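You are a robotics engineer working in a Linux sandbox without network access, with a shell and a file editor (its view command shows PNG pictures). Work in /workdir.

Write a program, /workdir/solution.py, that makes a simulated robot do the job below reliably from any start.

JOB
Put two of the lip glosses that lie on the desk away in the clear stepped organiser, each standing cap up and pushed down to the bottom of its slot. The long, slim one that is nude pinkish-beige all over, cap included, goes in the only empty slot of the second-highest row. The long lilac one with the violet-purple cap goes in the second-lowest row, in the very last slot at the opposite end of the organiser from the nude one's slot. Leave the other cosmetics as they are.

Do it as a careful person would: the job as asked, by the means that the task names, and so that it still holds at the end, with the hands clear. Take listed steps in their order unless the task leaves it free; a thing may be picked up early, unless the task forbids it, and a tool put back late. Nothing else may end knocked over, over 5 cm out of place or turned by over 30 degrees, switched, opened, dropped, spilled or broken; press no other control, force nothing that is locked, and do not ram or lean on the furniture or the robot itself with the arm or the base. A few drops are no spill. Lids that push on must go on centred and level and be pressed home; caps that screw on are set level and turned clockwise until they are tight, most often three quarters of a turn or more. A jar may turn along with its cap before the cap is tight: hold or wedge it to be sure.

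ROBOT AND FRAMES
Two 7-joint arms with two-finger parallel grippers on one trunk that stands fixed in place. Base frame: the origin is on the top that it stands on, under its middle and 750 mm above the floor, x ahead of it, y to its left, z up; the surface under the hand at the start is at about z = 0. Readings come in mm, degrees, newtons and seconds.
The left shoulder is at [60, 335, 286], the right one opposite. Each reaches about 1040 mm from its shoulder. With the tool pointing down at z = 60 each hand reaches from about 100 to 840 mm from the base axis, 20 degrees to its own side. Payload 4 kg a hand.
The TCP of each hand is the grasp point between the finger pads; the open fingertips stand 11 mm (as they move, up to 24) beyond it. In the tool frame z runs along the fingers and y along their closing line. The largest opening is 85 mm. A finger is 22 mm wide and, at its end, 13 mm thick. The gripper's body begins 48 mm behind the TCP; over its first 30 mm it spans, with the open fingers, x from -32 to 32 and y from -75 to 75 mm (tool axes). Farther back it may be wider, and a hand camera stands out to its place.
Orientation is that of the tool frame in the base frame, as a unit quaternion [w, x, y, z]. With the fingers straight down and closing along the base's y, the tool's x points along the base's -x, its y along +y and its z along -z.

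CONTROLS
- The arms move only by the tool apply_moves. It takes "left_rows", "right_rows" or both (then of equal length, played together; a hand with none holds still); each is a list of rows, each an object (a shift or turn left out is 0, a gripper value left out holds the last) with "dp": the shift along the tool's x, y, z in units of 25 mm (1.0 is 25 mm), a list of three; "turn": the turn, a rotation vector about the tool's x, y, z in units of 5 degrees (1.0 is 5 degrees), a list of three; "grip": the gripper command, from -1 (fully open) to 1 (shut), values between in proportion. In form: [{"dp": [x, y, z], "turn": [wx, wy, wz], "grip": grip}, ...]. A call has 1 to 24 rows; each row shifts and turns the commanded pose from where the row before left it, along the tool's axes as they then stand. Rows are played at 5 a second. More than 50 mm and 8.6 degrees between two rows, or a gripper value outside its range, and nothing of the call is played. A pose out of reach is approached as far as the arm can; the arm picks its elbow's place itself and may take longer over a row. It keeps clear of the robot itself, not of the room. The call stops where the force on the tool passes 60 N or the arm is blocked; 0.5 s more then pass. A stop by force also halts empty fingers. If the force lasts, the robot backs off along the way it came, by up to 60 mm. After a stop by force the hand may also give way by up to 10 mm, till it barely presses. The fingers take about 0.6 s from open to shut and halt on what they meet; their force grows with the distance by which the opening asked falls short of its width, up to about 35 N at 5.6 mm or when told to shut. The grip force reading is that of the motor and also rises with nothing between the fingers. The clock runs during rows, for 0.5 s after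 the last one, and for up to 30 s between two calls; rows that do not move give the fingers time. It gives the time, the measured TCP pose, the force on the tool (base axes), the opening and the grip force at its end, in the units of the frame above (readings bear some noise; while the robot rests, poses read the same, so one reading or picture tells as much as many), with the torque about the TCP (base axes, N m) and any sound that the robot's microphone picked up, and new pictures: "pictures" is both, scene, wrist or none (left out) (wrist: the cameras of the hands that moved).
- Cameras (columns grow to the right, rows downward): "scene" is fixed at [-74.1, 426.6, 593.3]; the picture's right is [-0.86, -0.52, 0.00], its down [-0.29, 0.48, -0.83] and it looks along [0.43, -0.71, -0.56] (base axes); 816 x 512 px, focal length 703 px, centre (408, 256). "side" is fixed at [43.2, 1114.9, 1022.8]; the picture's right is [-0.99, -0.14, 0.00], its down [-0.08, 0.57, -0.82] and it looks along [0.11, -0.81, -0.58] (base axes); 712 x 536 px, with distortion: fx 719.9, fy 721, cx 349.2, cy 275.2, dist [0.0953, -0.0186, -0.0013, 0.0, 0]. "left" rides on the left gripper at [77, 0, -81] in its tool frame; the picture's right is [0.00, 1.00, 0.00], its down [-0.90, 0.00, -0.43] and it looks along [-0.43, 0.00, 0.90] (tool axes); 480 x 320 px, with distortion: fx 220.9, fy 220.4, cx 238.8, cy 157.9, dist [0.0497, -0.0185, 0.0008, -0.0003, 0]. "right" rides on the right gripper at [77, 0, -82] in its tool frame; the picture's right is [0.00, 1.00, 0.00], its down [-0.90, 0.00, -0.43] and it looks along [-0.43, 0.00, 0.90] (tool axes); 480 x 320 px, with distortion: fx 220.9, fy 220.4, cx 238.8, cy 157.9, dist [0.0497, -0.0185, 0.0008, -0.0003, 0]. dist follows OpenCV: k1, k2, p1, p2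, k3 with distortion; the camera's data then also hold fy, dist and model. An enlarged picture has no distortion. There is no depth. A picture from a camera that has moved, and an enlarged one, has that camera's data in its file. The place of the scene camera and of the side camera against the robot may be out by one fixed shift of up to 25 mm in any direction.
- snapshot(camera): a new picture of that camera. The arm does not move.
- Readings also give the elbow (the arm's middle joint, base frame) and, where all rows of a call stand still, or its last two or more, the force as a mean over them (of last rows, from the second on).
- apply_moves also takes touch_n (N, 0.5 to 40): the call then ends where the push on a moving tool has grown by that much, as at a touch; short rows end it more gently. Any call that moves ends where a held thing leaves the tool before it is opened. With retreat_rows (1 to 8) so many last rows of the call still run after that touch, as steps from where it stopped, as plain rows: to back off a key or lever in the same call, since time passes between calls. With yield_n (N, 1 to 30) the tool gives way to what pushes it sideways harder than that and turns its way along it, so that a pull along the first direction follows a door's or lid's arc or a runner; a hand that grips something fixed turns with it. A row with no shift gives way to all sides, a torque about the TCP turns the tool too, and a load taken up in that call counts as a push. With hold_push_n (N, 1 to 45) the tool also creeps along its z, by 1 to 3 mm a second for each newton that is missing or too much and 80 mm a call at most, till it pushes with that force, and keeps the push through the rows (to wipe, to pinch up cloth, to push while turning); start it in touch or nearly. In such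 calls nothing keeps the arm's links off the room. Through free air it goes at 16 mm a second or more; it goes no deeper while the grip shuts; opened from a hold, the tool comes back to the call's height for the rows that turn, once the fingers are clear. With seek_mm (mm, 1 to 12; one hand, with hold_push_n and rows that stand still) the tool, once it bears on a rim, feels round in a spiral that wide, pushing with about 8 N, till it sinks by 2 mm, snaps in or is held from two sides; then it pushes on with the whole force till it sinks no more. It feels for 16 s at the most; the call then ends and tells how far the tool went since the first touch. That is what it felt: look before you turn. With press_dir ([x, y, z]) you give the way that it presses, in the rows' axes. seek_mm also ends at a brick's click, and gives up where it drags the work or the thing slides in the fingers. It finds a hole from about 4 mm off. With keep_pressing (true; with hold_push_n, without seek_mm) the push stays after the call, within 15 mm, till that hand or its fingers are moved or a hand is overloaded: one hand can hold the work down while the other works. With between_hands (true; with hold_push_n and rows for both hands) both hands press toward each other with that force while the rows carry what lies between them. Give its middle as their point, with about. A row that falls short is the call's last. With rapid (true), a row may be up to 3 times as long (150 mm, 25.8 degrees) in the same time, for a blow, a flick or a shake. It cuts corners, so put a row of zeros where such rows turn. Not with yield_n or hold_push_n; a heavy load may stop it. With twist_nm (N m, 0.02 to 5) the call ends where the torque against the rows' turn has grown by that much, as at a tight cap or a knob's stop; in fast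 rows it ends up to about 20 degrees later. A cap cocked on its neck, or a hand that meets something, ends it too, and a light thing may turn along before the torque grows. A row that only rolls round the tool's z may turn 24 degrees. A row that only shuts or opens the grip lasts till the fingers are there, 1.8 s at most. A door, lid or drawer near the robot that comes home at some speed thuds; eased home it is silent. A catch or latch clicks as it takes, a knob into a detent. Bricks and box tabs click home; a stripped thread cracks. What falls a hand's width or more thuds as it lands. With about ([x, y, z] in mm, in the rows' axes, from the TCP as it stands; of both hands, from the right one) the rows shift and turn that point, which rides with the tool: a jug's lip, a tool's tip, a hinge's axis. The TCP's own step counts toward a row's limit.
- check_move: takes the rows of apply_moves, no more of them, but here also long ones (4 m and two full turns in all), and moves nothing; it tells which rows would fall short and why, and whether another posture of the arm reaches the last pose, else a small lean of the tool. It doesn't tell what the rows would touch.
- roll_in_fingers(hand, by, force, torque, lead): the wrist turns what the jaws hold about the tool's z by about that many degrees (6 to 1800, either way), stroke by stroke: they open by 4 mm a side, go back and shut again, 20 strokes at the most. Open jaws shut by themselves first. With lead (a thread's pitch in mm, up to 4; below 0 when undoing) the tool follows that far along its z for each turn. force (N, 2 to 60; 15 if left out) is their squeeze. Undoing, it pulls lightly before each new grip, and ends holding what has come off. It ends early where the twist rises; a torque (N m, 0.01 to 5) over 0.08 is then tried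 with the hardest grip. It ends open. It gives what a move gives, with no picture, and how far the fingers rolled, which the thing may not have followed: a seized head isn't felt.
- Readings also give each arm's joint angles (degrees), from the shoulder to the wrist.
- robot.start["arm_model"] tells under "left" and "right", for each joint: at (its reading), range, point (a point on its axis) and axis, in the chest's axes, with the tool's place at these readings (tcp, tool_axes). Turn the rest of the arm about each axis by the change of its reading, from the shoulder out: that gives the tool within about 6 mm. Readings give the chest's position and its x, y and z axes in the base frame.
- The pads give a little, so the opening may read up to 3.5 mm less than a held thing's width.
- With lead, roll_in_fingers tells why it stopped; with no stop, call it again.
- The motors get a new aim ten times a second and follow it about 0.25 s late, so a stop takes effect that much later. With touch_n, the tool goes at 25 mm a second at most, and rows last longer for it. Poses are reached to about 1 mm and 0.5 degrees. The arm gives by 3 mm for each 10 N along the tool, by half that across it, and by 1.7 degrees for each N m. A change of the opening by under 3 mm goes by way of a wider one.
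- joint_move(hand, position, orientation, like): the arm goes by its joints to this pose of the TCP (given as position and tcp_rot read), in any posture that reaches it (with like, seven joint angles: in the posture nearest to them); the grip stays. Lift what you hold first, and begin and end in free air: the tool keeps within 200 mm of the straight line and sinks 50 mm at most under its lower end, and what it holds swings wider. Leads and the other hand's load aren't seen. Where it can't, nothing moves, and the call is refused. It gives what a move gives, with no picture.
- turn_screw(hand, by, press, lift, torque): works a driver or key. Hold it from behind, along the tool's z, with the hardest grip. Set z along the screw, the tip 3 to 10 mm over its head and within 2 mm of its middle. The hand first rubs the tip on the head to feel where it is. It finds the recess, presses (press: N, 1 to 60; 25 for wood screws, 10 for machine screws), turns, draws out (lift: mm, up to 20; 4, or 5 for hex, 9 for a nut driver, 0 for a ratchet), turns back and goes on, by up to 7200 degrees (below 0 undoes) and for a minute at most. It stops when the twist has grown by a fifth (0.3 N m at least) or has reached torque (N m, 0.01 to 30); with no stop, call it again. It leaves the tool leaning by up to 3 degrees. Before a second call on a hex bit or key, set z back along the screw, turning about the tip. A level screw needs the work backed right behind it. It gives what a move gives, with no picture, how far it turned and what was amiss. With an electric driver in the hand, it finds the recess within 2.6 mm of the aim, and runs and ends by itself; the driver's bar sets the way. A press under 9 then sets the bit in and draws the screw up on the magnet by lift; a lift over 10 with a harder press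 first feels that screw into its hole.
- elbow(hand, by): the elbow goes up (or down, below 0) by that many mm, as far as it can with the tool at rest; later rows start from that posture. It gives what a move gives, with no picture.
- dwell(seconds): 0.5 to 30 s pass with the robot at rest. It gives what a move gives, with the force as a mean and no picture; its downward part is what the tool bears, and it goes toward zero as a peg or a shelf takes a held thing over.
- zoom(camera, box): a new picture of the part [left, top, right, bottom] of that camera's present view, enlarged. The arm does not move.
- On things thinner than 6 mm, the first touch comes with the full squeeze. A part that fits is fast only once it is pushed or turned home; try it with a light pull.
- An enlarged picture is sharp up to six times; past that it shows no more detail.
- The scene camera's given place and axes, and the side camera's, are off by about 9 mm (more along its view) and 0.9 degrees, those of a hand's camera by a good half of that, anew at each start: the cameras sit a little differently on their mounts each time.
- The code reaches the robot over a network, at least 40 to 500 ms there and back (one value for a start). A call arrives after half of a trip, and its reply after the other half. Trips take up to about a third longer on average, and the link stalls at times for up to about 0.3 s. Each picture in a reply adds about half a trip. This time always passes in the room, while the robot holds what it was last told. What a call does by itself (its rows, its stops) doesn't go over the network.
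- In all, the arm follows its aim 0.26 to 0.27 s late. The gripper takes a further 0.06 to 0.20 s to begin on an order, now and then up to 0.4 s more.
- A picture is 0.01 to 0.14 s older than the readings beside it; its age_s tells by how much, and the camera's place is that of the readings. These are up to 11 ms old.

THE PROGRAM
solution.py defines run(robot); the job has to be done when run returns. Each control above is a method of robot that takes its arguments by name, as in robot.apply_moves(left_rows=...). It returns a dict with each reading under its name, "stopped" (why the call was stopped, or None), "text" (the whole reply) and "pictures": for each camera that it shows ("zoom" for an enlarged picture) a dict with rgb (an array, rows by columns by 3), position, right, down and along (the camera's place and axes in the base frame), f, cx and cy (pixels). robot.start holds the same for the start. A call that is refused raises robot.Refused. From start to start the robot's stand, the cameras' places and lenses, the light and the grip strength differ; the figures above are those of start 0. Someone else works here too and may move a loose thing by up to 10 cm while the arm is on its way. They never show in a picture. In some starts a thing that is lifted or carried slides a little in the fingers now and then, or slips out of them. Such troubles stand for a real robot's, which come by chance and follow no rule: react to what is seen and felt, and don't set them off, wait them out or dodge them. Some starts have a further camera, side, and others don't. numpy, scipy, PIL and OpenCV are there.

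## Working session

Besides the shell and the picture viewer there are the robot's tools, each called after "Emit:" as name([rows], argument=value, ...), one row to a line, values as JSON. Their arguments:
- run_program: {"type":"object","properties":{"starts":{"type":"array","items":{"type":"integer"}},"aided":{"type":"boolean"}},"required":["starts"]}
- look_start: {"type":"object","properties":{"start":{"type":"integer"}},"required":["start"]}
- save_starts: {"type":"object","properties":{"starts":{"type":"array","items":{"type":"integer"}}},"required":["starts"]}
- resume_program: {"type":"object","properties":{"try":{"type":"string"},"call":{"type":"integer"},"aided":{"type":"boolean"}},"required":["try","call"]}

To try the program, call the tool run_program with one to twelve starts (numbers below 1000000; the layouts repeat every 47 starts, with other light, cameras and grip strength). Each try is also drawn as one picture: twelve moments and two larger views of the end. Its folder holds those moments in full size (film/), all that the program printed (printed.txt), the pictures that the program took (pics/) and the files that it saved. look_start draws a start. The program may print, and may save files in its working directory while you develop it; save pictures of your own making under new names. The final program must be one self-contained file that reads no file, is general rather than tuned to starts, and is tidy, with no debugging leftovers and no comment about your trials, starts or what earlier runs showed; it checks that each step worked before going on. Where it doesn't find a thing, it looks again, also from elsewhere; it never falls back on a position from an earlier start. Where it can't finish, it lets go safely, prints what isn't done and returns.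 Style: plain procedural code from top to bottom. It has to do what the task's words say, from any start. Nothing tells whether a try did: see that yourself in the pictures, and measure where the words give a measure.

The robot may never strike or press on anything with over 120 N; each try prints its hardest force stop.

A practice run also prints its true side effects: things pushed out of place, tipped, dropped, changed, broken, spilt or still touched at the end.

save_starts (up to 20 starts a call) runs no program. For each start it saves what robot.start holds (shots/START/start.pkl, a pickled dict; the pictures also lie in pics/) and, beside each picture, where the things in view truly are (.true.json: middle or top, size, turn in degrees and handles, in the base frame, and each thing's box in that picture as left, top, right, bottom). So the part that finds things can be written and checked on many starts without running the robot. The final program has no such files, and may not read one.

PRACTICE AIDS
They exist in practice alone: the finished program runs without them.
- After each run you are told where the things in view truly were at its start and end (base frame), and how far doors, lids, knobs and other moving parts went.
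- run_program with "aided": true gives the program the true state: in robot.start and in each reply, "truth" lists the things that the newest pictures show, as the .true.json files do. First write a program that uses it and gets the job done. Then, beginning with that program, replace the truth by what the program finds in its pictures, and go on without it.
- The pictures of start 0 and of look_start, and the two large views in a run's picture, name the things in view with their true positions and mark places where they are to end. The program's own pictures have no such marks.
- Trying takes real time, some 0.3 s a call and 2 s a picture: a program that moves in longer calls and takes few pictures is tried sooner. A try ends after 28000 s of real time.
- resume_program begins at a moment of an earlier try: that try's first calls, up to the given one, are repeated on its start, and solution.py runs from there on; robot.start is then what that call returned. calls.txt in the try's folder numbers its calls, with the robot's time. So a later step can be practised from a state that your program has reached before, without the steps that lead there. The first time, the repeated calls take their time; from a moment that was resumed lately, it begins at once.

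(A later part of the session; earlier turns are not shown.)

View /workdir/start0/pics/000_scene.png

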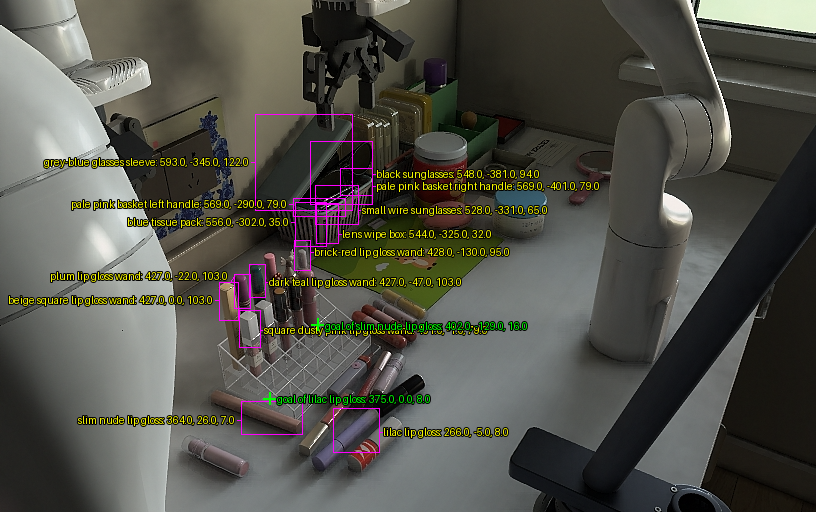

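```bash
cd /workdir; ls runs/006_start6 runs/006_start6/pics runs/005_start0 runs/005_start0/film; cat runs/005_start0/printed.txt | head -60; cat runs/006_start6/log.txt; python3 -c "
import pickle
s=pickle.load(open('shots/0/start.pkl','rb'))
print(s.keys())
import json
print(s['arm_model'])
"; cat shots/0/pics/*scene*.true.json | head -c 5000
```

```text
runs/005_start0:
calls.txt
film
film.png
pics
printed.txt
solution.py

runs/005_start0/film:
00_0s.png
01_5s.png
02_5s.png
03_12s.png
04_17s.png
05_17s.png
06_24s.png
07_24s.png
08_31s.png
09_36s.png
10_36s.png
11_38s.png

runs/006_start6:
calls.txt
film
film.png
log.txt
out.pkl
pics
printed.txt
solution.py

runs/006_start6/pics:
000_left.json
000_left.png
000_right.json
000_right.png
000_scene.json
000_scene.png
000_side.json
000_side.png
004_zoom.json
004_zoom.png
005_zoom.json
005_zoom.png
009_zoom.json
009_zoom.png
012_zoom.json
012_zoom.png
016_zoom.json
016_zoom.png
020_zoom.json
020_zoom.png
024_zoom.json
024_zoom.png
050_zoom.json
050_zoom.png
053_zoom.json
053_zoom.png
057_zoom.json
057_zoom.png
look 3.7 w 85.1 gf 0.0 ([364.0, 26.0, 7.0], -83.0, 90, 'inhand', array([-66.,   5., 225.]))  
look 3.7 w 85.1 gf 0.0 ([266.0, -5.0, 8.0], -6.0, 89, 'inhand', array([ 32., -26., 224.]))  
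pre 5.9 w 18.6 gf 0.0 ([364.0, 26.0, 7.0], -83.0, 90, 'inhand', array([-44.,  -1.,  48.]))  
STOP stopped in row 4 (left hand): the force on the tool changed by as much as was asked; the commanded pose now lies on the row's line, as far along as the tool got
down 7.4 w 18.6 gf 0.0 ([364.0, 26.0, 7.0], -83.0, 90, 'inhand', array([-42.,  -2.,  36.])) stopped in row 4 (left hand): the force on the tool changed by as much as was asked; the commanded pose now lies on the row's line, as far along as the tool got 
shut 8.6 w 0.0 gf 28.1 ([364.0, 26.0, 7.0], -83.0, 90, 'inhand', array([-42.,  -2.,  36.]))  
lift 9.6 w 0.0 gf 28.8 ([364.0, 26.0, 7.0], -83.0, 90, 'inhand', array([-43.,  -1.,  49.]))  
carry 12.2 w 0.0 gf 28.1 ([364.0, 26.0, 7.0], -83.0, 90, 'inhand', array([ -16., -146.,   48.]))  
carry 13.4 w 0.0 gf 28.2 ([364.0, 26.0, 7.0], -83.0, 90, 'inhand', array([ -12., -179.,   68.]))  
carry 14.6 w 0.0 gf 28.4 ([364.0, 26.0, 7.0], -83.0, 90, 'inhand', array([ -16., -145.,   49.]))  
set 16.4 w 0.0 gf 28.4 ([364.0, 26.0, 7.0], -83.0, 90, 'inhand', array([ -20., -148.,   17.]))  
open 17.4 w 24.9 gf 0.1 ([364.0, 26.0, 7.0], -83.0, 90, 'inhand', array([ -20., -148.,   18.]))  
up 18.6 w 24.9 gf 0.1 ([364.0, 26.0, 7.0], -83.0, 90, 'inhand', array([ -15., -145.,  115.]))  
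look 20.4 w 24.9 gf 0.1 ([364.0, 26.0, 7.0], -83.0, 90, 'inhand', array([-63.,   6., 225.]))  
look 20.4 w 24.9 gf 0.1 ([266.0, -5.0, 8.0], -6.0, 89, 'inhand', array([ 35., -25., 224.]))  
pre 24.4 w 24.9 gf 0.0 ([266.0, -5.0, 8.0], -6.0, 89, 'inhand', array([-64.,   3.,  47.]))  
down 26.2 w 24.9 gf 0.0 ([266.0, -5.0, 8.0], -6.0, 89, 'inhand', array([-66.,  -1.,  17.]))  
shut 27.2 w 18.4 gf 35.2 ([265.0, -5.0, 8.0], -9.0, 89, 'inhand', array([-66.,  -3.,  17.]))  
lift 28.6 w 18.4 gf 34.7 ([260.0, -9.0, 38.0], -9.0, 89, 'inhand', array([-67.,  -2.,  17.]))  
carry 31.2 w 18.4 gf 34.2 ([241.0, 135.0, 41.0], -9.0, 89, 'inhand', array([-66.,  -3.,  17.]))  
carry 32.4 w 18.4 gf 35.0 ([240.0, 163.0, 57.0], -9.0, 89, 'inhand', array([-67.,  -2.,  17.]))  
carry 33.6 w 18.4 gf 35.1 ([240.0, 133.0, 37.0], -9.0, 89, 'inhand', array([-66.,  -3.,  17.]))  
set 35.4 w 18.4 gf 34.8 ([242.0, 135.0, 9.0], -9.0, 89, 'inhand', array([-66.,  -2.,  17.]))  
open 36.4 w 31.2 gf 0.0 ([242.0, 135.0, 8.0], -9.0, 89, 'inhand', array([-66.,  -2.,  18.]))  
up 37.6 w 31.2 gf 0.1 ([242.0, 135.0, 8.0], -9.0, 89, 'inhand', array([-64.,  -3., 112.]))  
dict_keys(['stopped', 'text', 'time', 'left_position', 'left_tcp_rot', 'left_ft_force', 'left_torque', 'left_gripper_width', 'left_gripper_force', 'left_joint angles', 'left_elbow', 'right_position', 'right_tcp_rot', 'right_ft_force', 'right_torque', 'right_gripper_width', 'right_gripper_force', 'right_joint angles', 'right_elbow', "left joints allow a turn about the tool's z of", 'chest position', 'chest axes', 'truth', 'pictures'])
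left view [385.  60. 294.] [9.8, 37.7, -40.4, 69.2, 5.0, 98.2, 132.5] [310.6, 294.2, 620.1] [ 0.2 -0.5  1.4]
left view [350. -65. 216.] [30.4, 34.7, -36.2, 82.8, 18.4, 70.2, 111.6] [266.8, 217.2, 633.7] [1.4 2.2 0.1]
left view [353. -90. 223.] [46.3, 25.9, -15.5, 91.5, 12.3, 54.0, 34.3] [188.7, 202.3, 664.6] [-1.5 -1.4 -1.7]
left view [388.  -0. 222.] [1.2, 37.9, -51.3, 88.3, 8.0, 65.4, 147.9] [315.0, 333.1, 622.8] [-0.5 -0.7  1. ]
left view [380.  63. 224.] [-2.6, 16.4, -31.2, 113.4, -21.2, 42.6, 78.1] [176.8, 341.4, 688.4] [ 0.4 -0.  -1.5]
left view [301.   8. 224.] [13.3, 38.7, -46.6, 85.6, 6.0, 80.7, 121.5] [312.7, 274.5, 617.7] [1.  1.3 1.5]
first [ 0.2 -2.1 -1.5] [-0.23 -0.11  0.11]
 corr [0.3 0.2 0.8] [-0.23 -0.23  0.23]
 corr [0.4 0.  0.9] [ 0.11  0.23 -0.34]
 corr [-0.6 -0.7 -0.5] [0.11 0.23 0.23]
 down [-1.1  0.3  0. ] [0.11 0.23 0.23]
 down [-0.9  0.   0.8] [0.11 0.23 0.11]
 down [-0.2 -0.7  0.9] [0.11 0.23 0.23]
 down [0.4 0.9 0.5] [0.11 0.23 0.23]
first [-0.6  0.5  0.4] [ 0.    0.   -0.16]
 corr [ 0.9 -0.5  0.8] [0. 0. 0.]
 corr [-0.3  0.3 -0.3] [0. 0. 0.]
 corr [-0.2  0.2 -0.2] [0. 0. 0.]
 down [-0.9 -0.5 -0.7] [ 0.08  0.08 -0.16]
 down [-0.7 -0.6 -0.3] [0.08 0.08 0.  ]
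 down [-1.4 -0.3 -0.2] [0.08 0.08 0.  ]
 down [-1.8 -1.2  0.8] [ 0.    0.   -0.16]
right view [350. -65. 216.] [-4.7, 38.1, -73.6, 100.8, 36.0, 72.0, 102.0] [312.9, -362.0, 623.6] [-0.3 -1.4 -0.6]
right view [353. -90. 223.] [-3.0, 45.8, -89.5, 105.4, 53.8, 87.3, 160.6] [354.5, -356.9, 584.1] [-1.4 -0.5  0.7]
right view [388.  -0. 222.] [21.9, 52.3, -55.6, 64.3, 32.0, 101.8, 92.4] [367.9, -213.8, 545.7] [-0.5 -0.5 -0.8]
dict_keys(['stopped', 'text', 'time', 'left_position', 'left_tcp_rot', 'left_ft_force', 'left_torque', 'left_gripper_width', 'left_gripper_force', 'left_joint angles', 'left_elbow', 'right_position', 'right_tcp_rot', 'right_ft_force', 'right_torque', 'right_gripper_width', 'right_gripper_force', 'right_joint angles', 'right_elbow', 'chest position', 'chest axes', 'pictures', 'arm_model'])
{'left': {'at': [1.42, 22.75, -37.59, 89.63, 14.33, 72.5, 138.82], 'range': [[-175.0, 175.0], [-126.0, 126.0], [-175.0, 175.0], [2.0, 145.0], [-175.0, 175.0], [-117.0, 117.0], [-175.0, 175.0]], 'point': [[60.0, 330.0, -128.3], [60.1, 335.4, 0.0], [141.6, 339.7, 194.0], [219.3, 332.7, 389.6], [365.2, 196.9, 328.4], [441.1, 130.2, 296.6], [441.0, 130.1, 129.1]], 'axis': [[0.0, 0.0, -1.0], [0.0248, 0.9997, 0.0], [0.3867, -0.0096, 0.9222], [0.5821, 0.7781, -0.236], [0.7178, -0.6281, -0.3005], [0.6585, 0.7526, 0.0001], [0.0002, -0.0001, -1.0]], 'slides': [False, False, False, False, False, False, False], 'tcp': [441.0, 130.0, -12.9], 'tool_axes': [[-1.0, 0.0002, -0.0002], [0.0002, 1.0, -0.0001], [0.0002, -0.0001, -1.0]]}, 'right': {'at': [-41.5, 40.33, -81.95, 96.67, 40.68, 79.64, 133.22], 'range': [[-175.0, 175.0], [-126.0, 126.0], [-175.0, 175.0], [2.0, 145.0], [-175.0, 175.0], [-117.0, 117.0], [-175.0, 175.0]], 'point': [[60.0, -330.0, -128.3], [56.4, -334.0, 0.0], [154.2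, -429.0, 160.4], [253.1, -515.4, 324.9], [390.8, -362.3, 291.8], [462.1, -286.3, 272.8], [462.2, -286.1, 105.4]], 'axis': [[0.0, 0.0, 1.0], [0.6626, 0.749, 0.0], [-0.4847, 0.4288, -0.7624], [-0.4726, 0.605, 0.6408], [-0.6748, -0.7161, 0.1785], [-0.7279, 0.6857, -0.0008], [-0.0014, -0.0004, 1.0]], 'slides': [False, False, False, False, False, False, False], 'tcp': [462.4, -286.0, -36.7], 'tool_axes': [[-1.0, 0.0012, -0.0014], [0.0012, 1.0, 0.0004], [0.0014, 0.0004, -1.0]]}}
{"time_s": 0.0, "things": [{"name": "slim nude lip gloss", "centre": [364.0, 26.0, 7.0], "size": [13.0, 13.0, 84.0], "yaw": -83.0, "tilt": 90, "foot_top_z": [0.0, 13.0], "box": [241, 401, 302, 434]}, {"name": "third row sixth slot", "top": [402.0, -129.0, 16.0], "size": [24.0, 24.0], "yaw": -89.0}, {"name": "lilac lip gloss", "centre": [266.0, -5.0, 8.0], "size": [17.0, 17.0, 72.0], "yaw": -6.0, "tilt": 89, "foot_top_z": [-4.0, 20.0], "box": [333, 408, 379, 452]}, {"name": "second row first slot", "top": [375.0, 0.0, 8.0], "size": [24.0, 24.0], "yaw": -89.0}, {"name": "grey-blue glasses sleeve", "centre": [593.0, -345.0, 122.0], "size": [186.0, 72.0, 16.0], "yaw": -90.0, "tilt": 25, "foot_top_z": [76.0, 168.0], "box": [255, 114, 352, 210]}, {"name": "beige square lip gloss wand", "centre": [427.0, 0.0, 103.0], "size": [12.0, 12.0, 93.0], "yaw": -90.0, "tilt": 0, "foot_top_z": [57.0, 149.0], "box": [219, 282, 238, 320]}, {"name": "black sunglasses", "centre": [548.0, -381.0, 94.0], "size": [137.0, 23.0, 46.0], "yaw": -98.0, "tilt": 15, "foot_top_z": [54.0, 135.0], "box": [310, 141, 372, 204]}, {"name": "small wire sunglasses", "centre": [528.0, -331.0, 65.0], "size": [106.0, 22.0, 35.0], "yaw": -90.0, "tilt": 20, "foot_top_z": [42.0, 88.0], "box": [315, 185, 358, 224]}, {"name": "pale pink basket left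 handle", "centre": [569.0, -290.0, 79.0], "handles": [[569.0, -275.0, 79.0]], "moves": "turns", "axis": [1.0, 0.0, 0.0], "pivot": [569.0, -330.0, 79.0], "now": -0.0, "shut_open": [0.0, 104.0], "box": [293, 198, 345, 216]}, {"name": "brick-red lip gloss wand", "centre": [428.0, -130.0, 95.0], "size": [17.0, 17.0, 80.0], "yaw": -90.0, "tilt": 0, "foot_top_z": [55.0, 135.0], "box": [294, 240, 310, 270]}, {"name": "plum lip gloss wand", "centre": [427.0, -22.0, 103.0], "size": [13.0, 13.0, 92.0], "yaw": -90.0, "tilt": 0, "foot_top_z": [57.0, 149.0], "box": [234, 274, 250, 308]}, {"name": "square dusty pink lip gloss wand", "centre": [401.0, -1.0, 79.0], "size": [15.0, 15.0, 80.0], "yaw": -90.0, "tilt": 0, "foot_top_z": [39.0, 119.0], "box": [239, 310, 260, 347]}, {"name": "dark teal lip gloss wand", "centre": [427.0, -47.0, 103.0], "size": [14.0, 14.0, 91.0], "yaw": -90.0, "tilt": 0, "foot_top_z": [57.0, 148.0], "box": [249, 264, 265, 297]}, {"name": "pale pink basket right handle", "centre": [569.0, -401.0, 79.0], "handles": [[569.0, -416.0, 79.0]], "moves": "turns", "axis": [-1.0, 0.0, 0.0], "pivot": [569.0, -362.0, 79.0], "now": -0.0, "shut_open": [0.0, 104.0], "box": [340, 168, 372, 195]}, {"name": "blue tissue pack", "centre": [556.0, -302.0, 35.0], "size": [16.0, 50.0, 64.0], "yaw": -89.0, "tilt": 2, "foot_top_z": [3.0, 68.0], "box": [295, 202, 326, 246]}, {"name": "lens wipe box", "centre": [544.0, -325.0, 32.0], "size": [27.0, 28.0, 58.0], "yaw": -90.0, "tilt": 0, "foot_top_z": [3.0, 61.0], "box": [316, 203, 338, 243]}]}
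```

```bash
cd /workdir; python3 -c "
from PIL import Image
W=Image.new('RGB',(1440,1280))
fs=['004','009','020','024']
im=lambda f:Image.open(f'runs/006_start6/pics/{f}_zoom.png')
W.paste(im('004').resize((720,480)),(0,0)); W.paste(im('009').resize((720,480)),(720,0))
W.paste(im('020').resize((720,480)),(0,480)); W.paste(im('024').resize((720,480)),(720,480))
W.crop((0,0,1440,960)).save('pics/m.png')
"; cat dev/lib0.py | head -60; nproc
```

```text
import numpy as np, pickle
from scipy.spatial.transform import Rotation as Rot

def pose(r, hand):
    w,x,y,z = r[hand+'_tcp_rot']
    return np.array(r[hand+'_position'],float), Rot.from_quat([x,y,z,w]).as_matrix()

def rows_to(p0,R0,p1,R1,step=40.,turn=7.5,grip=None):
    rv = Rot.from_matrix(R0.T@R1).as_rotvec()
    n = int(max(1,np.ceil(np.linalg.norm(p1-p0)/step),np.ceil(np.degrees(np.linalg.norm(rv))/turn)))
    rows=[];R=R0
    for i in range(n):
        row={'dp':(R.T@(p1-p0)/n/25).tolist(),'turn':(np.degrees(rv)/n/5).tolist()}
        if grip is not None: row['grip']=grip
        rows.append(row); R=R@Rot.from_rotvec(rv/n).as_matrix()
    return rows

def goto(robot,r,hand,p1,R1,step=40.,grip=None,**kw):
    p0,R0=pose(r,hand)
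    rows=rows_to(p0,R0,np.array(p1,float),R1,step,grip=grip)
    for i in range(0,len(rows),24):
        r=robot.apply_moves(**{hand+'_rows':rows[i:i+24]},**kw)
        if r['stopped']: print('STOP',r['stopped']); break
    p,R=pose(r,hand)
    print(hand,'err',np.round(p-p1,1),np.round(np.degrees(Rot.from_matrix(R@R1.T).as_rotvec()),2),'q',r[hand+'_joint angles'])
    return r
DOWN=np.diag([-1.,1,-1])
def rot(ax,deg): return Rot.from_euler(ax,deg,degrees=True).as_matrix()
2
```

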